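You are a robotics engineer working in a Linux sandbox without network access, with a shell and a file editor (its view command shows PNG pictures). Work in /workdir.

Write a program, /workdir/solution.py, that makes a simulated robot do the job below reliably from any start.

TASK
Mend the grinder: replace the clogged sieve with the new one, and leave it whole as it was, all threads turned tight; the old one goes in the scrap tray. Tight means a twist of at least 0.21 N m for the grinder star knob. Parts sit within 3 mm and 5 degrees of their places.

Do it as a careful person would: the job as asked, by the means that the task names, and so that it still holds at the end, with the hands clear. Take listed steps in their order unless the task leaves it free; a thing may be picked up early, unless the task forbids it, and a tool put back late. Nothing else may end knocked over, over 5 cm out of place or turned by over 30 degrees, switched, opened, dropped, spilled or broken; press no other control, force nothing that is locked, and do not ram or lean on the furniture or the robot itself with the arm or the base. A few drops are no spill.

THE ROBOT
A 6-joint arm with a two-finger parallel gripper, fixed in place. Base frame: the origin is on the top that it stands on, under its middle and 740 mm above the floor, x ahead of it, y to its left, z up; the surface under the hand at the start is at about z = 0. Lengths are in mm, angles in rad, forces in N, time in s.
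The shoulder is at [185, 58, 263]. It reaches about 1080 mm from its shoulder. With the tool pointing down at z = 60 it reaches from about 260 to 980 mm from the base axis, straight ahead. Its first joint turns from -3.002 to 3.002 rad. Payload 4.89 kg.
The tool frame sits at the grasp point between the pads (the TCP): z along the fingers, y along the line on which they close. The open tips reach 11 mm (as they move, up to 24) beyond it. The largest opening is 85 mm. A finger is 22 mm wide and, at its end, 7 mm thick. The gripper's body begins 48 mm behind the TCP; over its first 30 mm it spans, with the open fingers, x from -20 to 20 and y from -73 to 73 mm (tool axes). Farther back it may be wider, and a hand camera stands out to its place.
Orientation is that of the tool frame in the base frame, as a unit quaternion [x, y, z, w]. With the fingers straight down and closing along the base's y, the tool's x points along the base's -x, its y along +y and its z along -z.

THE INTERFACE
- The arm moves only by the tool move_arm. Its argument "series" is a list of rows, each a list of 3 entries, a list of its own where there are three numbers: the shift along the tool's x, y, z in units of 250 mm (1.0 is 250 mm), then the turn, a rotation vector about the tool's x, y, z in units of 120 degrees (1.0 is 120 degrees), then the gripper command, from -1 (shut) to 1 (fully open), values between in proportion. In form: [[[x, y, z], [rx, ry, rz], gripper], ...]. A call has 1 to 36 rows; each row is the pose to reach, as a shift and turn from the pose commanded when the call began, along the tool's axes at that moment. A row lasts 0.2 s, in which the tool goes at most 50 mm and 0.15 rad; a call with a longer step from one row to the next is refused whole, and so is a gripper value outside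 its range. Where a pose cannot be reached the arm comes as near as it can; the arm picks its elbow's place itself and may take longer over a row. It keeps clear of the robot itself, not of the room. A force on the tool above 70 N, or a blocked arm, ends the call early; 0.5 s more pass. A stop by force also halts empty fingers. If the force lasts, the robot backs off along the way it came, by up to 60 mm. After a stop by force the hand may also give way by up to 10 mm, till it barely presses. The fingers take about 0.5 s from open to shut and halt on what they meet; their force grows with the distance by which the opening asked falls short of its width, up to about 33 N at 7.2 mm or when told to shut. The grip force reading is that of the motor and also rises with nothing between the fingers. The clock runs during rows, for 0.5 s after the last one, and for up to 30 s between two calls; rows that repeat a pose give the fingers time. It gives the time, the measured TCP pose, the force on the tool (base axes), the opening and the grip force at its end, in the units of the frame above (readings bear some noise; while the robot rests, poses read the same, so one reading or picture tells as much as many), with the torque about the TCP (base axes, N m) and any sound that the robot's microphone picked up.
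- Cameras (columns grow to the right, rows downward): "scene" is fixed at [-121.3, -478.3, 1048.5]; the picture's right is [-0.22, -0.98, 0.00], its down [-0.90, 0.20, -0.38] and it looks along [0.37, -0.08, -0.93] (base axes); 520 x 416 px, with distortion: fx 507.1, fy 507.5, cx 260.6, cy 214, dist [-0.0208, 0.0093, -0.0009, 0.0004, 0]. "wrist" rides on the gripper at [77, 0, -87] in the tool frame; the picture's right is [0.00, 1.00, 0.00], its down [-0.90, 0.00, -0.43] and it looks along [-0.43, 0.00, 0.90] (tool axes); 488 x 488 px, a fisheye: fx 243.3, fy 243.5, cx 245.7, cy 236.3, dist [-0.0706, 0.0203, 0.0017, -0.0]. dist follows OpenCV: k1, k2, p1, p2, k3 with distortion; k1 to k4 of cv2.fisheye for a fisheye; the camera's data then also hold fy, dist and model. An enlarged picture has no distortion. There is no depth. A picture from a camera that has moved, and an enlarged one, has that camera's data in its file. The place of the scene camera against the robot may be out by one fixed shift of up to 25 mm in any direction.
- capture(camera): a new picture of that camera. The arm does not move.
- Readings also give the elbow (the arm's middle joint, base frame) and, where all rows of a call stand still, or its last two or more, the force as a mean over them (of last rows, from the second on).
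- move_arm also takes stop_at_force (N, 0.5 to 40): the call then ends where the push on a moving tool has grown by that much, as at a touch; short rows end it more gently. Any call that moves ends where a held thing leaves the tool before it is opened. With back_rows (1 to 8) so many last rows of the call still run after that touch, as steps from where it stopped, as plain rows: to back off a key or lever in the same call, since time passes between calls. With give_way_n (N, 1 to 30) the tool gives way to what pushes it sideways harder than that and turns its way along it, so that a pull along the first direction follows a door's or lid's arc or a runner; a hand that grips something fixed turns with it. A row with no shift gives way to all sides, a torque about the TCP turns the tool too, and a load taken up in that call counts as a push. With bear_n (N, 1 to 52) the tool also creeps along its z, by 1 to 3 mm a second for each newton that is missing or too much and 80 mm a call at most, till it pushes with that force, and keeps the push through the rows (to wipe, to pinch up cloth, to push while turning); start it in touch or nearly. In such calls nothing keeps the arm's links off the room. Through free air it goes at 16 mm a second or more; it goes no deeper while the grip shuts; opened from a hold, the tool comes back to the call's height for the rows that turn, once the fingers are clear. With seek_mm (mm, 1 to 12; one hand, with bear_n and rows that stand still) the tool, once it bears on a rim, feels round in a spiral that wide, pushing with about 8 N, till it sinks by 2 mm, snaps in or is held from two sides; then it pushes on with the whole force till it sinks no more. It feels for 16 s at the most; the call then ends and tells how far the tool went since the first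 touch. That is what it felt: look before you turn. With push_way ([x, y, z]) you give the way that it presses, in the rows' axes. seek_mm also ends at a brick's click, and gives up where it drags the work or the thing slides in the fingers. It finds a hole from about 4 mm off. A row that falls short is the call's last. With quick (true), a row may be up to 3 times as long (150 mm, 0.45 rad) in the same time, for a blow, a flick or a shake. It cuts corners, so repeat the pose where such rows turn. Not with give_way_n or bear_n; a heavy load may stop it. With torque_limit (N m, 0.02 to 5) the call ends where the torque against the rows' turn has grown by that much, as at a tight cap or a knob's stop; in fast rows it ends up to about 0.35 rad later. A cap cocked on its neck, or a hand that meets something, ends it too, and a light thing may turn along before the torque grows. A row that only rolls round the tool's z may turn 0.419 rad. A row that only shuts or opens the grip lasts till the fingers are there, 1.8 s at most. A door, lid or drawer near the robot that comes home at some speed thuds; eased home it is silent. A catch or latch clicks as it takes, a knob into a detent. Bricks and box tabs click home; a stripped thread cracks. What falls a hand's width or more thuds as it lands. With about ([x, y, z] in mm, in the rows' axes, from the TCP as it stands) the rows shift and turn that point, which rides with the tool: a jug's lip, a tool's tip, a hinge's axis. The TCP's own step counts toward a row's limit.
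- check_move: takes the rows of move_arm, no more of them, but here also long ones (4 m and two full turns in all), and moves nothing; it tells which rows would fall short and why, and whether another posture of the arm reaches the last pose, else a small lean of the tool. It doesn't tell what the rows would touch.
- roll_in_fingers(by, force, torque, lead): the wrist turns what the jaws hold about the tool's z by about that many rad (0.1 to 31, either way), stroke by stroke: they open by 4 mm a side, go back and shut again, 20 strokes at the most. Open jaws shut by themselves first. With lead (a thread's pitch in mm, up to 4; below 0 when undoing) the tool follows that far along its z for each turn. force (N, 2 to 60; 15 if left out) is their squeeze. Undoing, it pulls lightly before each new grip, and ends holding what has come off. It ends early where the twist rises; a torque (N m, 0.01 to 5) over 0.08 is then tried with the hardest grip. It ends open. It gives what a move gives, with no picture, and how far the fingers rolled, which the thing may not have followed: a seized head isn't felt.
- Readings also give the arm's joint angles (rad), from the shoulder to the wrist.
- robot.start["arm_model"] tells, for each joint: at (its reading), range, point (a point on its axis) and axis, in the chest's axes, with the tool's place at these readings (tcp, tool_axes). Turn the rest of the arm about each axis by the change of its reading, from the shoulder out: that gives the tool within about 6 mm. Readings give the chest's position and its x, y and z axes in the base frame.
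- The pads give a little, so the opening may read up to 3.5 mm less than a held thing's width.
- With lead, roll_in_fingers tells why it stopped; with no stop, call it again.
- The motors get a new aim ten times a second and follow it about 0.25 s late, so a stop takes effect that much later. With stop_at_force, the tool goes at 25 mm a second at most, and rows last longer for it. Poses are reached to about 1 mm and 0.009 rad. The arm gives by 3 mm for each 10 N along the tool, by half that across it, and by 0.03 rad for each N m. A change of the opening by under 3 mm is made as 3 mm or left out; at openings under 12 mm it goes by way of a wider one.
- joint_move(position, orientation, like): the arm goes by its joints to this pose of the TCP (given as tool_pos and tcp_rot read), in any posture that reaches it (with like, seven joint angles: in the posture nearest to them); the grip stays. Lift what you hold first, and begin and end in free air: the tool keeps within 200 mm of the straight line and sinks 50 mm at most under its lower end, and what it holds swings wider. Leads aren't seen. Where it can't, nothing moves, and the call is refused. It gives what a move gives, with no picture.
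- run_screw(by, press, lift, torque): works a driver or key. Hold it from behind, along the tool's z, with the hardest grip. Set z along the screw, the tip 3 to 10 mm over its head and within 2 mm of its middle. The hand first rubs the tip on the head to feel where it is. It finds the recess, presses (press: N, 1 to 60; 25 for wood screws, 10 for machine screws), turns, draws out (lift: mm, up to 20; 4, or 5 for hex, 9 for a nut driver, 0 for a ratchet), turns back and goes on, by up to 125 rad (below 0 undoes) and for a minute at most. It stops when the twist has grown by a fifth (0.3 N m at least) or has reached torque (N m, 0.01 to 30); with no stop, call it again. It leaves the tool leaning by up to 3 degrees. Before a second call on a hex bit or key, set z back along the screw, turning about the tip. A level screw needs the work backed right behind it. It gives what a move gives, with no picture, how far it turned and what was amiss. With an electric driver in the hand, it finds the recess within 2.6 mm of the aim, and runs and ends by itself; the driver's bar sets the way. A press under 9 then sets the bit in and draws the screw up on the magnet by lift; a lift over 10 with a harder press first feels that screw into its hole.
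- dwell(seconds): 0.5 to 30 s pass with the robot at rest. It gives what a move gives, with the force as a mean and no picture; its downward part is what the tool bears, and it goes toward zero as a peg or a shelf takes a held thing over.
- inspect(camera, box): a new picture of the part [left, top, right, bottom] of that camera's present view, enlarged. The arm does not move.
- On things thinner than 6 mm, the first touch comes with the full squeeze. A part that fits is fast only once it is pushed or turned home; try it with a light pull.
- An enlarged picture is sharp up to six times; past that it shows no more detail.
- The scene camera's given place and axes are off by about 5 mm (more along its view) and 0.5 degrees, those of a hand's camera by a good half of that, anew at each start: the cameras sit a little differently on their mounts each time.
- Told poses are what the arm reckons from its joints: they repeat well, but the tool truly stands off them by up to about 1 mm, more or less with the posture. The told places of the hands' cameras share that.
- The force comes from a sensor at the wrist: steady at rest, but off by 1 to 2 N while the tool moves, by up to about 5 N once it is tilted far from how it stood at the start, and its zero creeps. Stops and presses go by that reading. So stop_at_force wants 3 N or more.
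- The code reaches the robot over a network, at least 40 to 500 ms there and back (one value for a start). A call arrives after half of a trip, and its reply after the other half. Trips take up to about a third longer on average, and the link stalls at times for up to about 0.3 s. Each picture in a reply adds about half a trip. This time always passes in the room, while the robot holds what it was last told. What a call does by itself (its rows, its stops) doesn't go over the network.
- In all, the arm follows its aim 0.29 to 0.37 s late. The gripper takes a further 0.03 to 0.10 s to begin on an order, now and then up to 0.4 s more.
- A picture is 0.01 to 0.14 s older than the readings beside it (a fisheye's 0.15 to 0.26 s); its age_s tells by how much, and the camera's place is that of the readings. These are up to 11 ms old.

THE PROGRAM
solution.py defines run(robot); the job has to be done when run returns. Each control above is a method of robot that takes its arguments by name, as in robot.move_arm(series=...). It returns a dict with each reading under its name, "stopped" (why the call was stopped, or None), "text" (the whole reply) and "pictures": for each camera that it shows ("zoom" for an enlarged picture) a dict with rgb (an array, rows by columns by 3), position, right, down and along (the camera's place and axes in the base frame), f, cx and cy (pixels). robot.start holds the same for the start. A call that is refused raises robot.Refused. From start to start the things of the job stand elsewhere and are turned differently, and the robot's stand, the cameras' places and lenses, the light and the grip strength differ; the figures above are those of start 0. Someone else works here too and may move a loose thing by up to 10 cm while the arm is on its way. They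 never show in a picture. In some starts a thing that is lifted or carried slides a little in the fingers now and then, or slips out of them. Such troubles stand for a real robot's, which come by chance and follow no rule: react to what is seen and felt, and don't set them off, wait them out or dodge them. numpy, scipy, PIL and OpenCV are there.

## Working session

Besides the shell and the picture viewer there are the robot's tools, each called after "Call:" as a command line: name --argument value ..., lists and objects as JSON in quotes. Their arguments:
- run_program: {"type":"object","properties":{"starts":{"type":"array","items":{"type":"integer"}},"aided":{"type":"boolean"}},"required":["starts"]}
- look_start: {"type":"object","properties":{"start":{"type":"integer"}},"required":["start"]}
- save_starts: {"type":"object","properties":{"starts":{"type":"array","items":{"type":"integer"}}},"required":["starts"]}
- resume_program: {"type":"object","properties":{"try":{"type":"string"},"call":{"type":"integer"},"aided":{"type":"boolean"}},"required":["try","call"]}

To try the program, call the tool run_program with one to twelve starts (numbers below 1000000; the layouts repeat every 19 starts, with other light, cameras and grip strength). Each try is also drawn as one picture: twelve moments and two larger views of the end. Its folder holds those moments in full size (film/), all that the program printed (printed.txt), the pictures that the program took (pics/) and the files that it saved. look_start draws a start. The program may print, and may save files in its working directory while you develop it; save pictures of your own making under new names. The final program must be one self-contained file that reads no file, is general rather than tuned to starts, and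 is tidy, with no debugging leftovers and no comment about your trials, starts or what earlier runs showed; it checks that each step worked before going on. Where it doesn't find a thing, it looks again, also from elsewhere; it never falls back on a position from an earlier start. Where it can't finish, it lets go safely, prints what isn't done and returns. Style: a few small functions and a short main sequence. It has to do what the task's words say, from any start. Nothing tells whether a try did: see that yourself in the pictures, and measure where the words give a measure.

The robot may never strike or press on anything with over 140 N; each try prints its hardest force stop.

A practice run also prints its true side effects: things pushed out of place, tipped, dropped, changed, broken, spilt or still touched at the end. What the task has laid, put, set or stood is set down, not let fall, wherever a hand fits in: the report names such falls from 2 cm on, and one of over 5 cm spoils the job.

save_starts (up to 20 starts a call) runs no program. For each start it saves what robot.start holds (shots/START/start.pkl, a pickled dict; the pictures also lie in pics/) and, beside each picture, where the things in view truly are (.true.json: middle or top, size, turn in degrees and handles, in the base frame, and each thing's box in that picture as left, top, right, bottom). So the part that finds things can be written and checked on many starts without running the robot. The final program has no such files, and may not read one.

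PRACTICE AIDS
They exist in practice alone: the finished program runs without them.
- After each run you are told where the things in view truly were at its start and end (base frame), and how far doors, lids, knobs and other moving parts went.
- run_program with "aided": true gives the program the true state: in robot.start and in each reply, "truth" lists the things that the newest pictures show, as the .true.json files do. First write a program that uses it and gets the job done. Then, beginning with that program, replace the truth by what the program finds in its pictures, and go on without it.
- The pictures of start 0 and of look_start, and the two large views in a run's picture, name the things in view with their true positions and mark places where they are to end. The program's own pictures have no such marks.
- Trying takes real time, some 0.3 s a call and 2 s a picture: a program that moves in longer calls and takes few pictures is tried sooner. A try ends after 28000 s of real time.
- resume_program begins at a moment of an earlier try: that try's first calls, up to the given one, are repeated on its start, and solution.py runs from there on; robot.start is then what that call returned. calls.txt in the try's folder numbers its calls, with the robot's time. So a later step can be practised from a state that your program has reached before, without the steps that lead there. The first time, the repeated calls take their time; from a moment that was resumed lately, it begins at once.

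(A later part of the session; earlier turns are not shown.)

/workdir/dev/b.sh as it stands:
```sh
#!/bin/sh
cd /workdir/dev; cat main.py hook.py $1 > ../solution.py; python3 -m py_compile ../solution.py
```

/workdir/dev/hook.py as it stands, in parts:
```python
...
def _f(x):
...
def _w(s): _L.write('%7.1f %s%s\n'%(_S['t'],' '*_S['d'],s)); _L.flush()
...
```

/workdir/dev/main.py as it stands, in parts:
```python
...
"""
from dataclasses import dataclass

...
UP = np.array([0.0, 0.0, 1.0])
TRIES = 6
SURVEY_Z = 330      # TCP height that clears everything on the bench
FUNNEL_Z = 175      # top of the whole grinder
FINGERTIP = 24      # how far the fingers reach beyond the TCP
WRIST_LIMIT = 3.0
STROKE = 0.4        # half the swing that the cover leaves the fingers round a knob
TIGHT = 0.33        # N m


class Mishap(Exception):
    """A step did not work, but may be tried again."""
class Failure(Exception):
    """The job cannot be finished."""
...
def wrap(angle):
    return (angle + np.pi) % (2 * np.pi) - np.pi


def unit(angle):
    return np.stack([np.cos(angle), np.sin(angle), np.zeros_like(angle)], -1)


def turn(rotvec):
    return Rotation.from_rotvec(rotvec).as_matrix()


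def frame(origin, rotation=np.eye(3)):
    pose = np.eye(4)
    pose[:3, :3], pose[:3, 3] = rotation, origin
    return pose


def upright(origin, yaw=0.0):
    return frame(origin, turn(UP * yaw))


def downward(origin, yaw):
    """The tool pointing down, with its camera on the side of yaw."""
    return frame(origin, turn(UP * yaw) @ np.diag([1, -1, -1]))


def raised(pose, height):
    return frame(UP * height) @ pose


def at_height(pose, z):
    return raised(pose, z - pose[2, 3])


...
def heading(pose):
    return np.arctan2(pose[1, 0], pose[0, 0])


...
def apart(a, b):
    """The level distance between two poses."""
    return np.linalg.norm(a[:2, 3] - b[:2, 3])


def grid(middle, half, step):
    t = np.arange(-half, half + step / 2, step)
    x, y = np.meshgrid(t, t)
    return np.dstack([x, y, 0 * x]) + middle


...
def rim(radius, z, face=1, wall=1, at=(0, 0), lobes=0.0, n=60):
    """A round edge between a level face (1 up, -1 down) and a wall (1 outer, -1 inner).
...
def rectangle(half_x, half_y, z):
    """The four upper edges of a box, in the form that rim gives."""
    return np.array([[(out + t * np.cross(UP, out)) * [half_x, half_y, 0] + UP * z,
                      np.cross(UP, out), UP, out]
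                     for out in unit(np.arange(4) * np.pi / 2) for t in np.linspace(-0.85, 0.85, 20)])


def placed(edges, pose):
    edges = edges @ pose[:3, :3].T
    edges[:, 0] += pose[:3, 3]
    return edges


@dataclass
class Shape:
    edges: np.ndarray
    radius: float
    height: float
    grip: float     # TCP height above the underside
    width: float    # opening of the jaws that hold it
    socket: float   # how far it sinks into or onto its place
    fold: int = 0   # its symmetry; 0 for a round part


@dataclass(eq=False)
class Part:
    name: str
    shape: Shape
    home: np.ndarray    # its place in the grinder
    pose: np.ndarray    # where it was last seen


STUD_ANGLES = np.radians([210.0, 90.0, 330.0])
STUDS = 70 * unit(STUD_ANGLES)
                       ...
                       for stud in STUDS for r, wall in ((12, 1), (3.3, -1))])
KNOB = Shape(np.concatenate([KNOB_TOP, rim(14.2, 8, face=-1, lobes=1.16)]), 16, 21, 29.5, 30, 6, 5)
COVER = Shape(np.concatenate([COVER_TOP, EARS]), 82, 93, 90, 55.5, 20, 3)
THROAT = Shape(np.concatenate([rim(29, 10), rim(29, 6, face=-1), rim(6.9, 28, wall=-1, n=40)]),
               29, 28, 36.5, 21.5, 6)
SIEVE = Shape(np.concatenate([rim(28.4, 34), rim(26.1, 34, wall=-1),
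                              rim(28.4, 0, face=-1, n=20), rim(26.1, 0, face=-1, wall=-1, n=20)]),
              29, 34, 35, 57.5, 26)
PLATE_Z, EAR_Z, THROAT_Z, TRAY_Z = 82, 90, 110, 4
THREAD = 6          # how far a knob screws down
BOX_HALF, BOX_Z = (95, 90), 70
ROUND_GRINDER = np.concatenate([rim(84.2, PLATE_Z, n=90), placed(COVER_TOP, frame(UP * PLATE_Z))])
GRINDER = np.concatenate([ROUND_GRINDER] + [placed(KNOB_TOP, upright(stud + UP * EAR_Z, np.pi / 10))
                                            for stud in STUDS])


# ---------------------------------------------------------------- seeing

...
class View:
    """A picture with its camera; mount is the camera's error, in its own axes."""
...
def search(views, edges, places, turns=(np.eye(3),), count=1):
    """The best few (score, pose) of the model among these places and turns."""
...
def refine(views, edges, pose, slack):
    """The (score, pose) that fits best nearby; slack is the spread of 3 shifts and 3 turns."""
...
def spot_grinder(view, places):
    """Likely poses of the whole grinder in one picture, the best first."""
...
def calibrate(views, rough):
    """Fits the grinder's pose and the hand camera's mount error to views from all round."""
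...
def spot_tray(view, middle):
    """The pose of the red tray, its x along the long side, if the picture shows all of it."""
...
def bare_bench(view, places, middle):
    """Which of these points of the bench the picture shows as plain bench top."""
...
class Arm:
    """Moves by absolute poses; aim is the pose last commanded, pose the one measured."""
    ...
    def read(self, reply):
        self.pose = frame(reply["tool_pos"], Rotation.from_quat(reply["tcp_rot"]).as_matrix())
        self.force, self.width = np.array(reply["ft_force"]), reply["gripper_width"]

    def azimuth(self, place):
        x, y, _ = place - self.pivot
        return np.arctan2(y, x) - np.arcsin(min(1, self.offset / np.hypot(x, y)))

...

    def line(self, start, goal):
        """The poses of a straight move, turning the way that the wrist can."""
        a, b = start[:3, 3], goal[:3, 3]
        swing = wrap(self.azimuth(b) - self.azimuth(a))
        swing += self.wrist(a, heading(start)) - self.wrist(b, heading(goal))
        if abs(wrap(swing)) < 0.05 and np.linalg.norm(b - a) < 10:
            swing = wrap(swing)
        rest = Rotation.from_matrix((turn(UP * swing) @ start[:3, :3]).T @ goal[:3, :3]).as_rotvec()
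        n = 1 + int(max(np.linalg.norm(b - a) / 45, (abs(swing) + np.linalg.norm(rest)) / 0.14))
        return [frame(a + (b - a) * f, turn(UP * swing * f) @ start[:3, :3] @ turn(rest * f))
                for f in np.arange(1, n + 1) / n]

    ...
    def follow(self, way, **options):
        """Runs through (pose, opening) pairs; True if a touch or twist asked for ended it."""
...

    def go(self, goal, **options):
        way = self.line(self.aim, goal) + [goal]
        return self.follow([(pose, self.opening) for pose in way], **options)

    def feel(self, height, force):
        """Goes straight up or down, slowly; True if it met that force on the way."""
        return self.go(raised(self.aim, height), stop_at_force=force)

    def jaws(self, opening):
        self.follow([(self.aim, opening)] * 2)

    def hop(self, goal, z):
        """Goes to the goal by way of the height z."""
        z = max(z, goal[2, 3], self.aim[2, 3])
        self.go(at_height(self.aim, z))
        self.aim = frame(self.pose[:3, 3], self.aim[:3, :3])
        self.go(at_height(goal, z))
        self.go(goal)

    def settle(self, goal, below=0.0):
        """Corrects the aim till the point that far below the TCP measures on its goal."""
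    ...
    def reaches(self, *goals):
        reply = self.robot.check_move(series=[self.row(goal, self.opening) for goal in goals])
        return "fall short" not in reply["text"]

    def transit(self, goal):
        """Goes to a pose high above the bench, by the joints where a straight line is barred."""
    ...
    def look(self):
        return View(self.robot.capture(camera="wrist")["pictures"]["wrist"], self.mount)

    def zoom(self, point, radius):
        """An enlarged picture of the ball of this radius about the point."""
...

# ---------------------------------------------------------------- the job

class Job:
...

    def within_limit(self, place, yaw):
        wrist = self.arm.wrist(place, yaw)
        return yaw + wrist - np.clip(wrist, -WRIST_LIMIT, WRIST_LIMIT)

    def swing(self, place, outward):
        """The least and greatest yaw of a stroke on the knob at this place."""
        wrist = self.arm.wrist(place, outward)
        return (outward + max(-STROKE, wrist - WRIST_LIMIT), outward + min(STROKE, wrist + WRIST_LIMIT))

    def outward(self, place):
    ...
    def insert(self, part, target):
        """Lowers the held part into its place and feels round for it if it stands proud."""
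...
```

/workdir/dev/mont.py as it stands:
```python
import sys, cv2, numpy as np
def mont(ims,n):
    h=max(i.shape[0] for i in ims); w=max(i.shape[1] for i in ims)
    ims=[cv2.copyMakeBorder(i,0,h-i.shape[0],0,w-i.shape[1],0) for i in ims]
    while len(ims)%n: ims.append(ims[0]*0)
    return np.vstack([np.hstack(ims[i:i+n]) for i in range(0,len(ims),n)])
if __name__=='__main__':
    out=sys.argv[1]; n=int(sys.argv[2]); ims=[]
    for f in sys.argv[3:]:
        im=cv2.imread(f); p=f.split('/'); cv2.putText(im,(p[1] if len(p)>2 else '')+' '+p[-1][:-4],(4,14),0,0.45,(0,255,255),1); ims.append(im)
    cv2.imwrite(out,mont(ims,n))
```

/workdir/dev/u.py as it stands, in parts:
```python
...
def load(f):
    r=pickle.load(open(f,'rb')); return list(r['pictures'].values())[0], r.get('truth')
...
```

View /workdir/dev/a.png

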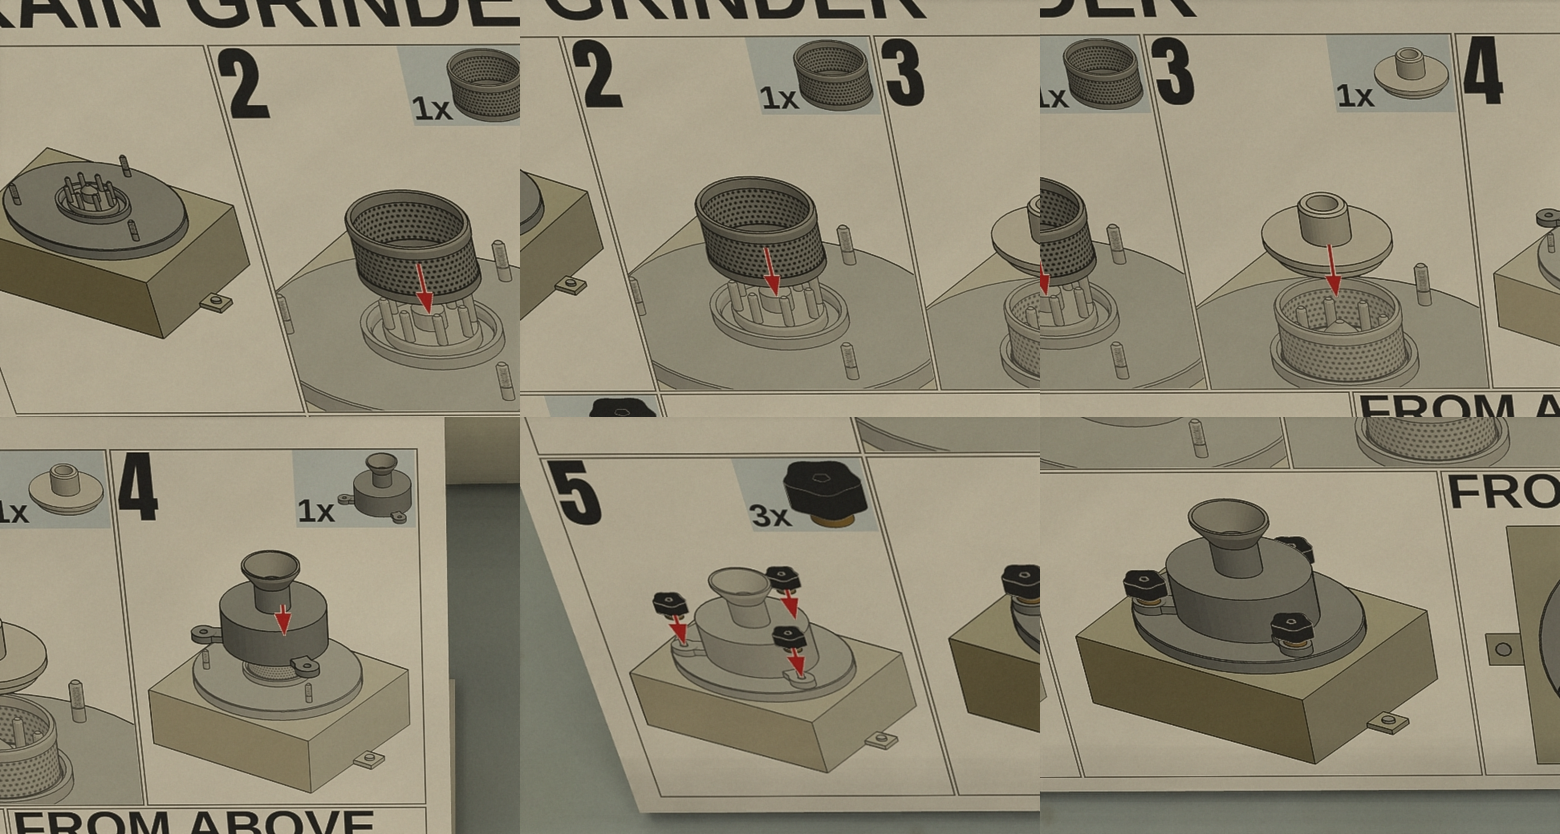

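```bash
cd /workdir; python3 - <<'EOF'
import re,glob,collections,numpy as np
S=collections.defaultdict(list)
for f in glob.glob('runs/016_start*/log.txt'):
    cur=None
    for l in open(f):
        m=re.search(r'> (examine|measure_hold)\s+(.*?)@<(\S+) (\S+) (\S+)',l)
        if m: cur=(m[1],re.sub(r' \d','',m[2]),'hi' if float(m[5])>50 else 'lo')
        m=re.search(r'= refine .*-> \[(\S+)',l)
        if m and cur: S[cur].append(float(m[1]))
for k in sorted(S): print(k,len(S[k]),np.sort(S[k])[:6],max(S[k]))
import sys,pickle,cv2
sys.path.insert(0,'dev')
import main as M
from mont import mont
ims=[]
for s in (0,1,3,5,7,10,13,14,15,16,17,18):
    L=open(f'runs/016_start{s}/log.txt').read()
    vs=re.findall(r'= survey  -> \[v(\d+) v(\d+) v(\d+)\]',L)[5]
    g=re.search(r'= calibrate .*?<(\S+) (\S+) (\S+)',L); axis=np.array([float(g[1]),float(g[2]),0])
    P=M.grid(axis,500,5); V=[]
    for n in vs:
        r=pickle.load(open(f'runs/016_start{s}/v{int(n):03d}.pkl','rb')); V.append(M.View(r['pictures']['p'],r['mount']))
    bare=np.any([M.bare_bench(v,P,axis) for v in V],0)
    im=cv2.resize(np.uint8(bare)*255,None,fx=1.6,fy=1.6,interpolation=0)[::-1]; im=cv2.cvtColor(im.copy(),8); cv2.putText(im,str(s),(4,14),0,0.5,(0,255,255)); ims.append(im)
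cv2.imwrite('dev/a.png',np.vstack([np.hstack(ims[i:i+4]) for i in (0,4,8)]))
EOF
```

```text
('examine', 'clogged sieve', 'hi') 11 [0.78 0.78 0.78 0.79 0.8  0.81] 0.87
('examine', 'clogged sieve', 'lo') 11 [0.91 0.92 0.92 0.92 0.93 0.93] 0.95
('examine', 'cover', 'hi') 23 [0.42 0.42 0.42 0.43 0.43 0.44] 0.6
('examine', 'cover', 'lo') 23 [0.64 0.65 0.65 0.65 0.67 0.67] 0.78
('examine', 'feed throat', 'hi') 27 [0.44 0.44 0.45 0.49 0.95 0.96] 0.98
('examine', 'feed throat', 'lo') 25 [0.02 0.04 0.98 0.98 0.98 0.98] 0.99
('examine', 'new sieve', 'hi') 11 [0.66 0.69 0.69 0.7  0.7  0.7 ] 0.74
('examine', 'new sieve', 'lo') 23 [0.72 0.74 0.78 0.79 0.81 0.83] 0.96
('examine', 'star knob', 'hi') 105 [0.71 0.74 0.74 0.75 0.75 0.75] 0.98
('examine', 'star knob', 'lo') 69 [0.8  0.82 0.83 0.84 0.84 0.84] 0.97
('measure_hold', 'clogged sieve', 'hi') 22 [0.82 0.83 0.84 0.85 0.85 0.85] 0.89
('measure_hold', 'cover', 'hi') 24 [0.27 0.28 0.32 0.32 0.33 0.34] 0.49
('measure_hold', 'cover', 'lo') 22 [0.3  0.31 0.34 0.34 0.35 0.36] 0.51
('measure_hold', 'feed throat', 'hi') 23 [0.56 0.61 0.61 0.63 0.64 0.64] 0.72
('measure_hold', 'feed throat', 'lo') 22 [0.6  0.62 0.63 0.63 0.64 0.64] 0.77
('measure_hold', 'new sieve', 'lo') 22 [0.73 0.75 0.76 0.76 0.76 0.77] 0.91
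('measure_hold', 'star knob', 'hi') 72 [0.78 0.81 0.81 0.83 0.83 0.83] 0.94
('measure_hold', 'star knob', 'lo') 66 [0.79 0.8  0.81 0.83 0.84 0.84] 0.94
```

View /workdir/dev/a.png

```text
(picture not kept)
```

```bash
cd /workdir/dev; cp main.py main_v1.py; python3 - <<'EOF'
s=open('main_v1.py').read()
head=s[:s.index('# ---------------------------------------------------------------- the job')]
def rep(a,b,c=1):
    global head
    assert head.count(a)>=1,a
    head=head.replace(a,b)
rep('''SURVEY_Z = 330      # TCP height that clears everything on the bench
FUNNEL_Z = 175      # top of the whole grinder
FINGERTIP = 24      # how far the fingers reach beyond the TCP
WRIST_LIMIT = 3.0
STROKE = 0.4        # half the swing that the cover leaves the fingers round a knob
TIGHT = 0.33        # N m
''','''SURVEY_Z = 330      # TCP height that clears everything on the bench
TRAVEL_Z = 235      # TCP height that clears the whole grinder
CLEARANCE = 14      # between a carried part and what lies beneath it
WRIST_LIMIT = 3.0
STROKE = 0.4        # half the swing that the cover leaves the fingers round a knob
TIGHT = 0.32        # N m, well above the 0.21 asked for
''')
rep('''    socket: float   # how far it sinks into or onto its place
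    fold: int = 0   # its symmetry; 0 for a round part
''','''    socket: float   # how far it sinks into or onto its place
    match: float    # the least agreement with a close picture that shows it
    fold: int = 0   # its symmetry; 0 for a round part

    def turns(self, pose, count):
        """Evenly spread turns about its axis, within its symmetry."""
        angles = (np.arange(count) / count - 0.5) * 2 * np.pi / self.fold if self.fold else [0]
        return [pose[:3, :3] @ turn(UP * a) for a in angles]
''')
rep('''    home: np.ndarray    # its place in the grinder
    pose: np.ndarray    # where it was last seen
''','''    home: np.ndarray            # where it is put into the grinder
    pose: np.ndarray = None     # where it was last seen
    yaw: float = 0.0            # how the hand best stands to it
''')
rep('16, 21, 29.5, 30, 6, 5)','16, 21, 29.5, 30, 6, 0.58, 5)')
rep('82, 93, 90, 55.5, 20, 3)','82, 93, 90, 55.5, 20, 0.3, 3)')
rep('29, 28, 36.5, 21.5, 6)','29, 28, 36.5, 21.5, 6, 0.75)')
rep('29, 34, 35, 57.5, 26)','29, 34, 35, 57.5, 26, 0.58)')
rep('''THREAD = 6          # how far a knob screws down
BOX_HALF, BOX_Z = (95, 90), 70
''','''THREAD = 6          # how far a knob screws down
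STROKE_Z = 124      # TCP height at which the fingers hold a knob all along its thread
BOX_HALF, BOX_Z = (95, 90), 70
BASE = np.concatenate([rectangle(*BOX_HALF, BOX_Z), rectangle(117, 12, 8), rim(31, 108), rim(15, 108),
                       *[rim(r, PLATE_Z) for r in (50, 67, 84)],
                       *[rim(3, 102, at=stud[:2], n=6) for stud in STUDS]])
TRAY = rectangle(60, 50, 28)
''')
rep('''        self.force, self.width = np.array(reply["ft_force"]), reply["gripper_width"]
''','''        self.lift, self.twist = reply["ft_force"][2], reply["torque"][2]
        self.width = reply["gripper_width"]
''')
rep('''    def line(self, start, goal):
''','''    def within_limit(self, place, yaw):
        wrist = self.wrist(place, yaw)
        return yaw + wrist - np.clip(wrist, -WRIST_LIMIT, WRIST_LIMIT)

    def above(self, place, z, wrist=0.0):
        return downward([*place[:2], z], self.azimuth(place) + np.pi - wrist)

    def line(self, start, goal, step=45):
''')
rep('np.linalg.norm(b - a) / 45,','np.linalg.norm(b - a) / step,')
rep('''    def go(self, goal, **options):
        way = self.line(self.aim, goal) + [goal]
        return self.follow([(pose, self.opening) for pose in way], **options)
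''','''    def go(self, *goals, **options):
        way = [pose for a, b in zip([self.aim, *goals], goals) for pose in self.line(a, b)]
        return self.follow([(pose, self.opening) for pose in way + way[-1:]], **options)
''')
job='''# ---------------------------------------------------------------- the bench

def hand(opening):
    """Boxes round fingers, links, knuckles and camera: middle x, half x, half y, depth below the TCP."""
    return np.array([[0, 11, opening / 2 + 10, 24], [0, 20, opening / 2 + 32, -10],
                     [0, 20, 73, -45], [30, 78, 45, -68]])


def gaps(points, tool, opening):
    """For each box of the hand and each point: the level gap, and the TCP height that clears it."""
    x, y, z = ((points - tool[:3, 3] * [1, 1, 0]) @ turn(UP * heading(tool))).T
    middle, half_x, half_y, depth = hand(opening).T[..., None]
    return np.maximum(np.abs(x - middle) - half_x, np.abs(y) - half_y), z + depth


def room(points, tool, opening):
    """How far the hand stands from the nearest of these points, up to 20 mm."""
    gap, height = gaps(points, tool, opening)
    return gap[height > tool[2, 3]].min(initial=20)


def headroom(points, tool, opening, radius=0, hang=0):
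    """The least TCP height at which the hand, and a thing hanging in it, clear these points."""
    gap, height = gaps(points, tool, opening)
    beneath = np.linalg.norm(points[:, :2] - tool[:2, 3], axis=1) < radius + 6
    return max(height[gap < 6].max(initial=0), points[beneath, 2].max(initial=0) + hang)


class Bench:
    """What stands where: the grinder, its parts, the tray and whatever else is not bare bench."""

    def __init__(self):
        self.knobs = [Part(f"star knob {i + 1}", KNOB, frame(stud + UP * (EAR_Z + THREAD)))
                      for i, stud in enumerate(STUDS)]
        self.cover = Part("cover", COVER, frame(UP * PLATE_Z))
        self.throat = Part("feed throat", THROAT, frame(UP * THROAT_Z))
        self.old = Part("clogged sieve", SIEVE, frame(UP * PLATE_Z))
        self.new = Part("new sieve", SIEVE, frame(UP * PLATE_Z))
        self.parts = [*self.knobs, self.cover, self.throat, self.old, self.new]
        self.grinder = self.axis = self.tray = self.places = self.bare = None

    def set_grinder(self, grinder, yaw):
        self.grinder, self.axis = grinder, grinder[:3, 3]
        self.places = grid(self.axis, 500, 5)
        for part in self.parts:
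            part.pose = part.home = grinder @ part.home
            part.yaw = yaw
        for knob, angle in zip(self.knobs, STUD_ANGLES):
            knob.pose, knob.yaw = raised(knob.home, -THREAD), heading(grinder) + angle

    def chart(self, views):
        self.bare = np.any([bare_bench(view, self.places, self.axis) for view in views], 0)
        trays = [tray for view in views if (tray := spot_tray(view, self.axis)) is not None]
        if trays and (self.tray is None or apart(self.tray, trays[0]) > 15):
            self.tray = trays[0]

    def known(self, skip=None):
        things = [(BASE, self.grinder), (TRAY, self.tray)]
        things += [(part.shape.edges, part.pose) for part in self.parts if part is not skip]
        return np.concatenate([placed(edges, pose)[:, 0] for edges, pose in things if pose is not None])

    def obstacles(self, skip=None):
        """Points on the tops of things; an unknown thing is taken to be taller than it is wide."""
        strange = ~self.bare & (cKDTree(self.known()[:, :2]).query(self.places[..., :2])[0] > 35)
        _, patch, stats, _ = cv2.connectedComponentsWithStats(np.uint8(strange))
        height = np.minimum(7 * np.sqrt(stats[patch, cv2.CC_STAT_AREA]), SURVEY_Z - 50)
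        return np.concatenate([self.known(skip), (self.places + UP * height[..., None])[strange]])

    def free_places(self, part):
        """Places with room for the part, off the ways of the sieves, the nearest first."""
        ends = [pose[:3, 3] for pose in (self.tray, self.new.pose) if pose is not None]
        taken = np.concatenate([self.obstacles(part), *np.linspace(self.axis, ends, 30)])
        places = self.places[::2, ::2].reshape(-1, 3)
        places = places[cKDTree(taken[:, :2]).query(places[:, :2])[0] > part.shape.radius + 28]
        cost = np.linalg.norm(places - part.home[:3, 3], axis=1)
        return places[np.argsort(cost)]

    def hiding_places(self, part):
        """Where a lost part may stand: on the bench, in the tray or on the grinder."""
        places = grid(self.axis, 450, 3).reshape(-1, 3)
        to_bare, to_clutter = (cKDTree(self.places[mask]).query(places)[0] for mask in (self.bare, ~self.bare))
        on_box = within(places, self.grinder, BOX_HALF)
        found = [places[~on_box & (np.maximum(to_bare, to_clutter) < part.shape.radius + 20)]]
        found += [places[on_box] + UP * z for z in (BOX_Z, PLATE_Z, EAR_Z + 3, THROAT_Z)]
        if self.tray is not None:
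            found.append(places[within(places, self.tray, (50, 40))] + UP * TRAY_Z)
        others = cKDTree([other.pose[:3, 3] for other in self.parts if other is not part])
        found = np.concatenate(found)
        return found[others.query(found)[0] > 22]

    def is_home(self, part):
        return apart(part.pose, part.home) < 3 and part.pose[2, 3] < part.home[2, 3] + 3

    def is_scrapped(self, part):
        return within(part.pose[:3, 3], self.tray, (35, 25)) and part.pose[2, 3] < TRAY_Z + 5


# ---------------------------------------------------------------- the job

class Job:
    def __init__(self, robot):
        self.robot, self.arm, self.bench = robot, Arm(robot), Bench()
        self.held = self.hold = None    # the part in the fingers and its pose in the tool frame

    # Finding things

    def sight_grinder(self):
        """Finds the grinder roughly, by the scene camera and then from right above."""
        arm = self.arm
        places = grid(0, 950, 5)
        places = places[np.abs(np.linalg.norm(places, axis=2) - 625) < 325]
        ahead = arm.pose[:3, 3] * [1, 1, 0]
        for swing in (0, 0.5, -0.5, 1.0, -1.0):
            scene = View(self.robot.capture(camera="scene")["pictures"]["scene"])
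            matches = spot_grinder(scene, places)[:1] + spot_grinder(arm.look(), places)[:1]
            for score, pose in sorted(matches, key=lambda match: -match[0]):
                if score > 0.35:
                    arm.transit(arm.above(pose[:3, 3], SURVEY_Z))
                    score, pose = spot_grinder(arm.look(), grid(pose[:3, 3], 120, 4))[0]
                    if score > 0.42:
                        return pose
            arm.transit(arm.above(turn(UP * swing) @ ahead, SURVEY_Z + 100))
        raise Failure("the grinder was not found")

    def measure(self, _):
        """Looks at the grinder from the side of each knob, which also calibrates the hand camera."""
        arm, rough, views = self.arm, self.sight_grinder(), []
        axis, angles = rough[:3, 3], STUD_ANGLES + heading(rough)
        for angle in sorted(angles, key=lambda a: arm.wrist(axis, a)):
            knob = axis + 70 * unit(angle)
            yaw = np.mean(self.swing(knob, angle))
            arm.hop(downward(axis + UP * TRAVEL_Z, arm.within_limit(axis, yaw)), TRAVEL_Z)
            views.append(arm.zoom(axis + UP * 110, 105))
            arm.hop(downward(knob + UP * 160, yaw), TRAVEL_Z)
            views.append(arm.zoom(knob + UP * 110, 45))
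        score, grinder, mount = calibrate(views, rough)
        if score < 0.35:
            raise Mishap("the grinder could not be measured")
        arm.mount = mount
        self.bench.set_grinder(grinder, min(angles, key=lambda a: abs(arm.wrist(axis, a))))

    def survey(self, place=None, z=SURVEY_Z):
        """Looks round from above a place, by default the grinder, and charts the bench."""
        arm, views = self.arm, []
        place = self.bench.axis if place is None else place
        for wrist in np.copysign(2.1, arm.wrist(arm.aim[:3, 3], heading(arm.aim))) * np.array([1, 0, -1]):
            arm.hop(arm.above(place, z, wrist), z)
            views.append(arm.look())
        self.bench.chart(views)
        return views

    def hunt(self, part):
        """Searches for a part that is not where it was last seen."""
        bench, shape, last = self.bench, part.shape, part.pose
        for place, z in ((last[:3, 3], SURVEY_Z), (bench.axis, SURVEY_Z), (bench.axis, SURVEY_Z + 100)):
            views = self.survey(place, z)
            turns = shape.turns(last, 4 if shape is KNOB else 12)
            for score, part.pose in search(views, shape.edges[::3], bench.hiding_places(part), turns, 4):
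                if score > 0.2 and self.examine(part):
                    return
            part.pose = last
        raise Failure(f"the {part.name} was not found")

    def hover(self, part):
        """Brings the hand to just above the part, or above whatever stands beside it."""
        arm, obstacles = self.arm, self.bench.obstacles()
        goal = downward(part.pose[:3, 3] + UP * (part.shape.grip + 60), self.grip_yaw(part, part.pose))
        goal = at_height(goal, max(goal[2, 3], headroom(obstacles, goal, arm.opening) + 15))
        way = arm.line(arm.aim, goal, 10)
        if not arm.reaches(goal):
            raise Mishap(f"the {part.name} is out of reach")
        arm.hop(goal, max(headroom(obstacles, pose, arm.opening) for pose in way) + 30 * (len(way) > 5))

    def examine(self, part):
        """Looks closely where the part was last seen; True if it is there, with its pose renewed."""
        shape, place = part.shape, part.pose[:3, 3]
        self.hover(part)
        view = self.arm.zoom(place + UP * shape.height * 0.6, shape.radius + 28)
        turns = shape.turns(part.pose, 12 if shape is KNOB else 24)
        _, pose = search([view], shape.edges[::2], grid(place, 12, 0.8), turns)[0]
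        score, pose = refine([view], shape.edges, pose, np.array([2, 2, 1, 0, 0, 0.1 * bool(shape.fold)]))
        if score < shape.match:
            return False
        part.pose = pose
        return True

    def locate(self, part):
        if not self.examine(part):
            self.hunt(part)

    # Choosing grips and places

    def swing(self, place, outward):
        """The least and greatest yaw of a stroke on the knob at this place."""
        wrist = self.arm.wrist(place, outward)
        return outward + max(-STROKE, wrist - WRIST_LIMIT), outward + min(STROKE, wrist + WRIST_LIMIT)

    def grip_yaw(self, part, pose):
        """The yaw, near the one that suits the part, that leaves the hand room at this pose."""
        arm, place = self.arm, pose[:3, 3] + UP * part.shape.grip
        if apart(pose, part.home) < 5:
            return np.mean(self.swing(place, part.yaw))
        near = self.bench.obstacles(part)
        near = near[np.linalg.norm(near[:, :2] - place[:2], axis=1) < 150]
        yaws = [arm.within_limit(place, part.yaw + a) for a in np.radians(np.arange(-180, 180, 10))]
        return max(yaws, key=lambda yaw: room(near, downward(place, yaw), part.shape.width + 17)
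                   - 3 * abs(wrap(yaw - part.yaw)))

    def free_place(self, part):
        """A pose on bare bench near the grinder that the hand can reach, with room to spare."""
        places, obstacles = self.bench.free_places(part), self.bench.obstacles(part)
        while len(places):
            pose = frame(places[0], part.pose[:3, :3])
            tool = downward(places[0] + UP * part.shape.grip, self.grip_yaw(part, pose))
            if room(obstacles, tool, part.shape.width + 17) > 12 and self.arm.reaches(
                    raised(tool, 200), *[frame(35 * unit(a)) @ tool for a in np.arange(6) * np.pi / 3]):
                return pose
            places = places[np.linalg.norm(places - places[0], axis=1) > 25]
        raise Failure(f"there is no room to put the {part.name} down")

    # Handling parts

    def grasp(self, part, z):
        """Goes down round the part, which has just been examined, with open jaws."""
        arm = self.arm
        on_stud = part.shape is KNOB and self.bench.is_home(part)
        arm.jaws(part.shape.width + (7 if on_stud else 17))
        grip = downward([*part.pose[:2, 3], z], heading(arm.aim))
        if not arm.go(raised(grip, 45), stop_at_force=8):
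            arm.settle(raised(grip, 45))
            if not arm.feel(-45, 6):
                return arm.settle(grip)
        raise Mishap(f"the fingers met something above the {part.name}")

    def holds(self, part):
        return abs(self.arm.width - part.shape.width) < 4

    def pick(self, part):
        """Takes the part, which has just been examined, and draws it off its place."""
        arm = self.arm
        self.grasp(part, part.pose[2, 3] + part.shape.grip)
        arm.jaws(0)
        if not self.holds(part):
            raise Mishap(f"the {part.name} is not in the fingers")
        self.held, self.hold = part, np.linalg.inv(arm.pose) @ part.pose
        if arm.feel(self.bench.is_home(part) * part.shape.socket + 8, 20):
            arm.feel(-10, 15)
            self.release(part)
            raise Mishap(f"the {part.name} is stuck")

    def measure_hold(self, part):
        """Looks at how the part sits in the fingers, in which it may have slid."""
        shape, pose = part.shape, self.arm.pose @ self.hold
        view = self.arm.zoom(pose[:3, 3] + UP * shape.height * 0.6, shape.radius + 15)
        places = np.array([grid(pose[:3, 3] + UP * z, 1.6, 0.8) for z in np.arange(-16, 3, 0.8)])
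        turns = shape.turns(pose, 12) if shape is KNOB else [pose[:3, :3]]
        _, pose = search([view], shape.edges[::2], places, turns)[0]
        score, pose = refine([view], shape.edges, pose, np.array([1, 1, 2, 0.01, 0.01, 0.05 * bool(shape.fold)]))
        if score < shape.match * 0.55 or not self.holds(part):
            raise Mishap(f"the {part.name} is askew in the fingers")
        self.hold = np.linalg.inv(self.arm.pose) @ pose

    def tool_for(self, target, yaw=None):
        """The tool pose that brings the held part to the target; with a yaw, the part may turn."""
        grip = np.linalg.inv(self.hold)
        return (target if yaw is None else upright(target[:3, 3], yaw - heading(grip))) @ grip

    def carry(self, part, goal):
        """Carries the held part to the tool's goal, keeping just above what lies beneath it."""
        arm, obstacles = self.arm, self.bench.obstacles(part)
        way = [arm.aim] + arm.line(arm.aim, at_height(goal, arm.aim[2, 3]), 16)
        need = np.array([headroom(obstacles, pose, part.shape.width, part.shape.radius, self.hold[2, 3])
                         for pose in way]) + CLEARANCE
        need[-1] = max(need[-1], goal[2, 3])
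        need = np.minimum(np.maximum.accumulate(need), np.maximum.accumulate(need[::-1])[::-1])
        poses, level = [], arm.aim[2, 3]
        for a, b, z in zip(way, way[1:], np.maximum(need[:-1], need[1:])):
            poses += [at_height(a, z)] * 2 * int(abs(z - level) > 3) + [at_height(b, z)]
            level = z
        arm.go(*poses)

    def release(self, part, gap=12):
        self.arm.jaws(part.shape.width + gap)
        self.held = None
        self.arm.feel(30, 10)

    def set_down(self, part, target, yaw):
        arm, goal = self.arm, self.tool_for(target, yaw)
        self.carry(part, goal)
        arm.go(at_height(arm.aim, goal[2, 3] - 6), stop_at_force=4)
        if abs(arm.pose[2, 3] - goal[2, 3] - 7) > 11:
            raise Mishap(f"the {part.name} finds no footing")
        part.pose = upright(target[:3, 3], heading(arm.pose @ self.hold))
        self.release(part)

    def insert(self, part):
        """Lowers the held part into its place, and feels round for that if it stands proud."""
        arm, shape = self.arm, part.shape
        yaw = self.grip_yaw(part, part.home) if shape in (KNOB, SIEVE) else None
        self.carry(part, self.tool_for(part.home, yaw))
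        self.measure_hold(part)
        goal = self.tool_for(part.home, yaw)
        arm.go(at_height(goal, max(arm.aim[2, 3], goal[2, 3] + shape.socket + 6)))
        if not arm.go(raised(goal, shape.socket + 4), stop_at_force=6):
            arm.settle(raised(goal, shape.socket + 4), self.hold[2, 3])
            arm.feel(-shape.socket - 11, 8)
        if arm.pose[2, 3] - goal[2, 3] > 2.5:
            arm.seek()
            arm.feel(-shape.socket, 6)
        if arm.pose[2, 3] - goal[2, 3] > 2.5:
            raise Mishap(f"the {part.name} does not go into its place")
        part.pose = part.home
        self.release(part, 7 if shape is KNOB else 12)

    def recover(self):
        """Frees the hand after a mishap, setting down what it still holds."""
        arm, part = self.arm, self.held
        if part is not None:
            pose = arm.pose @ self.hold
            part.pose = upright(pose[:3, 3] * [1, 1, 0], heading(pose))
            if self.holds(part):
                arm.feel(part.shape.socket, 20)
                spot = self.free_place(part)
                return self.set_down(part, spot, self.grip_yaw(part, spot))
            if apart(pose, part.home) < 10:
                part.pose = part.home
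        self.held = None
        arm.jaws(max(arm.opening, min(arm.width + 8, 85)))
        arm.feel(50, 20)
        arm.jaws(85)

    def repeat(self, step, part):
        """Does a step, recovering from mishaps in between."""
        trouble = None
        for _ in range(TRIES):
            try:
                if trouble:
                    self.recover()
                return step(part)
            except (Mishap, self.robot.Refused) as mishap:
                trouble = mishap
        raise Failure(str(trouble))

    # Threads

    def strokes(self, start, end, count, rows, **options):
        """Turns the knob by strokes from yaw start to yaw end; ends gripping it."""
        arm = self.arm
        place, gap = arm.aim[:3, 3], KNOB.width + 7
        way, yaw = [], start + wrap(heading(arm.aim) - start)
        for _ in range(count):
            way += [(downward(place, y), gap) for y in np.linspace(yaw, start, 3)]
            way += [(downward(place, y), 0) for y in [*np.linspace(start, end, rows + 1), end]]
            yaw = end
        return arm.follow(way, **options)

    def unscrew(self, knob):
        """Undoes the knob, which has just been examined, till a light pull lifts it."""
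        arm = self.arm
        knob.home = frame([*knob.pose[:2, 3], EAR_Z + THREAD], knob.home[:3, :3])
        low, high = self.swing(knob.home[:3, 3], knob.yaw)
        self.grasp(knob, STROKE_Z)
        for batch in range(1, 26):
            self.strokes(low, high, 5, 2)
            if not self.holds(knob):
                raise Mishap(f"the {knob.name} is not in the fingers")
            if batch * 5 * (high - low) > 9 * np.pi:
                rest = arm.lift
                arm.go(raised(arm.aim, 3))
                free = rest - arm.lift < 2.5
                arm.go(raised(arm.aim, -3))
                if free:
                    knob.pose = knob.home
                    return self.release(knob, 7)
        raise Mishap(f"the {knob.name} does not come loose")

    def wring(self, start, end):
        """Turns the knob on in small steps; True once it stands a steady twist of TIGHT."""
        arm, place = self.arm, self.arm.aim[:3, 3]
        arm.jaws(KNOB.width + 7)
        arm.go(downward(place, start))
        zero = arm.twist
        arm.jaws(0)
        for yaw in np.linspace(start, end, 17)[1:]:
            arm.go(downward(place, yaw))
            if arm.twist - zero > TIGHT:
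                return True
        return False

    def tighten(self, knob):
        """Runs the knob, which has just been examined, down its thread and turns it tight."""
        low, high = self.swing(knob.home[:3, 3], knob.yaw)
        self.grasp(knob, STROKE_Z)
        for _ in range(25):
            if self.strokes(high, low, 4, 4, torque_limit=0.3) and self.wring(high, low):
                knob.pose = raised(knob.home, -THREAD)
                return self.release(knob, 7)
        raise Mishap(f"the {knob.name} does not tighten")

    # The steps

    def take_off(self, part):
        self.locate(part)
        if self.bench.is_home(part) and part.shape is KNOB:
            self.unscrew(part)
        if part.pose[2, 3] > BOX_Z / 2:
            self.survey()
            spot = self.free_place(part)
            self.locate(part)
            self.pick(part)
            self.set_down(part, spot, self.grip_yaw(part, spot))
            self.locate(part)

    def aim_at_tray(self, part):
        """Looks at the tray from above; the jaws are to open along its long side."""
        arm, bench = self.arm, self.bench
        self.survey()
        if bench.tray is None:
            self.survey(z=SURVEY_Z + 100)
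        if bench.tray is None:
            raise Mishap("the scrap tray was not found")
        place = bench.tray[:3, 3]
        part.yaw = min(heading(bench.tray) + np.array([-0.5, 0.5]) * np.pi, key=lambda a: abs(arm.wrist(place, a)))
        arm.hop(downward(place + UP * TRAVEL_Z, part.yaw), SURVEY_Z)
        tray = spot_tray(arm.look(), place)
        if tray is not None:
            bench.tray = tray

    def scrap(self, part):
        bench = self.bench
        self.aim_at_tray(part)
        self.locate(part)
        if not bench.is_scrapped(part):
            self.pick(part)
            self.set_down(part, raised(bench.tray, TRAY_Z), part.yaw)
            self.aim_at_tray(part)
            if not (self.examine(part) and bench.is_scrapped(part)):
                raise Mishap(f"the {part.name} is not in the tray")

    def fit(self, part):
        bench = self.bench
        if part is bench.throat:
            part.home = frame([*bench.new.pose[:2, 3], THROAT_Z], part.home[:3, :3])
        self.survey()
        self.locate(part)
        if not bench.is_home(part):
            self.pick(part)
            self.insert(part)
            self.confirm(part)

    def fasten(self, knob):
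        self.fit(knob)
        self.tighten(knob)
        self.confirm(knob)

    def confirm(self, part):
        if not (self.examine(part) and self.bench.is_home(part)):
            raise Mishap(f"the {part.name} is not in its place")

    def withdraw(self):
        """Lets go of anything still held, on a footing, and takes the hand clear."""
        arm = self.arm
        with suppress(Mishap, self.robot.Refused):
            if self.held is not None and self.holds(self.held):
                arm.feel(-arm.pose[2, 3], 4)
            arm.jaws(max(arm.opening, min(arm.width + 8, 85)))
        arm.go(at_height(arm.aim, SURVEY_Z))


def run(robot):
    job = Job(robot)
    bench = job.bench
    steps = [(job.measure, bench.cover), (job.hunt, bench.new),
             *[(job.take_off, part) for part in (*bench.knobs, bench.cover, bench.throat)],
             (job.scrap, bench.old),
             *[(job.fit, part) for part in (bench.new, bench.throat, bench.cover)],
             *[(job.fasten, knob) for knob in bench.knobs]]
    try:
        while steps:
            job.repeat(*steps[0])
            steps.pop(0)
        print("The grinder is mended.")
    except Failure as failure:
        print(f"Stopped because {failure}. Not done:",
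              "; ".join(f"{step.__name__.replace('_', ' ')} the {part.name}" for step, part in steps))
    job.withdraw()
'''
rep('from dataclasses import dataclass','from contextlib import suppress\nfrom dataclasses import dataclass')
rep('@dataclass\nclass Shape','@dataclass(eq=False)\nclass Shape')
rep('''def grid(middle''','''def within(points, pose, half):
    """Whether points lie over the rectangle of these half sides about the pose."""
    return (np.abs(((points - pose[:3, 3]) @ pose[:3, :3])[..., :2]) < half).all(-1)


def grid(middle''')
rep('''    def jaws(self, opening):''','''    def seek(self):
        """Bears down lightly and feels round in a small spiral for a hole."""
        self.follow([(self.aim, self.opening)] * 2, bear_n=8, seek_mm=4)
        self.aim = frame(self.pose[:3, 3], self.aim[:3, :3])

    def jaws(self, opening):''')
open('main.py','w').write(head+job)
EOF
python3 -c "import main" && wc -l main.py; grep -rn "seek" ../runs/*/calls.txt | head -3; grep -n "seek" t*.py | head
```

```text
972 main.py
```

```bash
cd /workdir/dev; cat > ed.py <<'EOF'
class Ed:
    def __init__(s,f='/workdir/dev/main.py'): s.f=f; s.t=open(f).read()
    def __call__(s,a,b,n=1):
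        assert s.t.count(a)==n,(s.t.count(a),a)
        s.t=s.t.replace(a,b)
    def block(s,a,z,b):
        assert s.t.count(a)==1,(s.t.count(a),a)
        i=s.t.index(a); j=s.t.index(z,i+len(a)); s.t=s.t[:i]+b+s.t[j:]
    def save(s): open(s.f,'w').write(s.t)
EOF
python3 - <<'EOF'
from ed import Ed
e=Ed()
e('np.linspace(-0.85, 0.85, 20)','np.linspace(-0.97, 0.97, 22)')
e('        arm.jaws(max(arm.opening, min(arm.width + 8, 85)))\n        arm.feel(50','        arm.loosen()\n        arm.feel(50')
e('            arm.jaws(max(arm.opening, min(arm.width + 8, 85)))\n','            arm.loosen()\n')
e('''    def hop(self''','''    def loosen(self):
        self.jaws(min(self.width + 8, 85))

    def hop(self''')
e.block('    def survey(self','    def examine(self','''    def look_round(self, place, z):
        arm, views = self.arm, []
        for wrist in np.copysign(2.1, arm.wrist(arm.aim[:3, 3], heading(arm.aim))) * np.array([1, 0, -1]):
            arm.hop(arm.above(place, z, wrist), z)
            views.append(arm.look())
        return views

    def survey(self, z=SURVEY_Z):
        views = self.look_round(self.bench.axis, z)
        self.bench.chart(views)
        return views

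    def lookouts(self, place):
        """Sets of views in which to search: from above the grinder, above this place, and higher up."""
        yield self.survey()
        if self.arm.reaches(self.arm.above(place, SURVEY_Z)):
            yield self.look_round(place, SURVEY_Z)
        yield self.survey(SURVEY_Z + 100)

    def hunt(self, part):
        """Searches for a part that is not where it was last seen."""
        shape, last = part.shape, part.pose
        turns = shape.turns(last, 4 if shape is KNOB else 12)
        for views in self.lookouts(last[:3, 3]):
            for score, pose in search(views, shape.edges[::3], self.bench.hiding_places(part), turns, 4):
                part.pose = pose
                if score > 0.2 and self.examine(part):
                    return
            part.pose = last
        raise Failure(f"the {part.name} was not found")

    def hover(self, part):
        """Brings the hand to just above the part and what stands beside it, if it reaches there."""
        arm, obstacles = self.arm, self.bench.obstacles()
        goal = downward(part.pose[:3, 3] + UP * (part.shape.grip + 60), self.grip_yaw(part, part.pose))
        way = arm.line(arm.aim, goal, 10)
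        clear = [headroom(obstacles, pose, arm.opening) + 15 for pose in way]
        goal = at_height(goal, max(goal[2, 3], clear[-1]))
        if not arm.reaches(goal):
            return False
        arm.hop(goal, max(*clear, TRAVEL_Z if len(way) > 6 else 0))
        return True

''')
e('''        self.hover(part)
        view''','''        if not self.hover(part):
            return False
        view''')
e("self.survey(z=SURVEY_Z + 100)","self.survey(SURVEY_Z + 100)")
e.save()
h=Ed('/workdir/dev/hook.py')
h("('above','on_grinder','turns','within_limit','swing','outward','roomiest','grip_yaw','tool_for','check_hold','repeat','strokes')","('swing','grip_yaw','tool_for','holds','repeat','strokes','hover','look_round','lookouts')")
h("if isinstance(x,Part): return x.name+'@'+_f(x.pose)","if isinstance(x,Part): return x.name+'@'+_f(x.pose)\n    if x is None: return '-'")
h("print(int(_S['t']),fn.__name__,str(e)[:70])","print(int(_S['t']),'#%d'%_S['calls'],fn.__name__,str(e)[:60])")
h.save()
EOF
cat > inj.py <<'EOF'

# ---- dev: test drops
import os as _os
_rng=np.random.default_rng(); _J={}
_ji=Job.__init__
def _jinit(s,r): _ji(s,r); _J['job']=s
Job.__init__=_jinit
_I={'n':-1,'first':int(_rng.integers(0,12)),'left':None,'seen':set()}
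_pk0=Job.pick
def _pick(s,part):
    key=(part.name,bool(s.bench.old.pose[2,3]<30)); _I['left']=None
    if key not in _I['seen']:
        _I['seen'].add(key); _I['n']+=1
        if _I['n']>=_I['first']:
            d=apart(part.pose,part.home); d=d if d>10 else {KNOB:70,COVER:210,THROAT:160,SIEVE:260}[part.shape]
            _I['left']=_rng.uniform(8,d+part.home[2,3]+2*part.shape.socket+50)
    return _pk0(s,part)
Job.pick=_pick
_fo=Arm.follow
def _follow(s,way,**o):
    job=_J.get('job')
    if job and job.held is not None and _I['left'] is not None and way[0][1]==0:
        prev=s.aim
        for i,(p,g) in enumerate(way):
            d=np.linalg.norm((p-prev)[:3,3])
            if d>_I['left']:
                op=job.held.shape.width+14; f=_I['left']/d; _I['left']=None
                if o: w=way[:i]+[(frame((p-prev)[:3,3]*f)@prev,0)]; w+=[(w[-1][0],op)]*2
                else: w=way[:i]+[(q,op) for q,_ in (way+way[-1:]*3)[i:i+3]]
                try: _fo(s,w,**o)
                except Mishap: pass
                s.aim=s.pose; s.robot.dwell(seconds=2); _fo(s,[(s.aim,s.opening)]*2); s.width=0
                if s.pose[2,3]-job.hold[2,3]>0: pass
                r=s.robot.capture(camera='wrist'); loc=lambda c:np.round((np.array(c)-job.bench.axis)@job.bench.grinder[:3,:3]).astype(int).tolist()
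                T=[t for t in r.get('truth',[]) if 'centre' in t and job.held.name.split(' ')[-2 if job.held.shape is KNOB else -1 if job.held.shape is not SIEVE else 0] in t['name']]
                T=[t for t in T if not any(k is not job.held and k.shape is KNOB and np.linalg.norm(k.pose[:2,3]-t['centre'][:2])<6 for k in job.bench.parts)]
                m='DROP %s at %s -> %s'%(job.held.name,loc((s.pose@job.hold)[:3,3]),[(loc(t['centre']),t['tilt']) for t in T])
                print(m); _w('#%d '%_S['calls']+m)
                e=Mishap('test drop'); e.told=1; raise e
            _I['left']-=d; prev=p
    return _fo(s,way,**o)
Arm.follow=_follow
EOF
python3 - <<'EOF'
import sys,pickle,numpy as np,json,glob
sys.path.insert(0,'/workdir/dev')
import main as M
places=M.grid(0,950,5); places=places[np.abs(np.linalg.norm(places,axis=2)-625)<325]
for s in range(19):
    st=pickle.load(open(f'/workdir/shots/{s}/start.pkl','rb'))
    m=M.spot_grinder(M.View(st['pictures']['scene']),places)
    print(s,'%.2f'%m[0][0],m[0][1][:2,3].round(),round(np.degrees(M.heading(m[0][1]))),end=' | ')
EOF
./b.sh
```

```text
0 0.70 [ 260. -593.] -90 | 1 0.44 [ 642. -256.] -45 | 2 0.70 [593. 145.] 0 | 3 0.64 [ 183. -517.] -90 | 4 0.57 [ 257. -610.] -90 | 5 0.67 [ 248. -595.] -90 | 6 0.63 [ 531. -332.] -45 | 7 0.52 [ 188. -553.] -90 | 8 0.45 [ 270. -595.] -90 | 9 0.46 [ 600. -217.] -45 | 10 0.62 [ 248. -540.] -90 | 11 0.50 [ 188. -562.] -90 | 12 0.53 [ 550. -247.] -45 | 13 0.68 [ 212. -543.] -90 | 14 0.67 [ 547. -263.] -45 | 15 0.51 [ 560. -263.] 180 | 16 0.58 [ 205. -568.] -90 | 17 0.64 [ 578. -260.] 180 | 18 0.63 [ 630. -257.] -45 | 
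```

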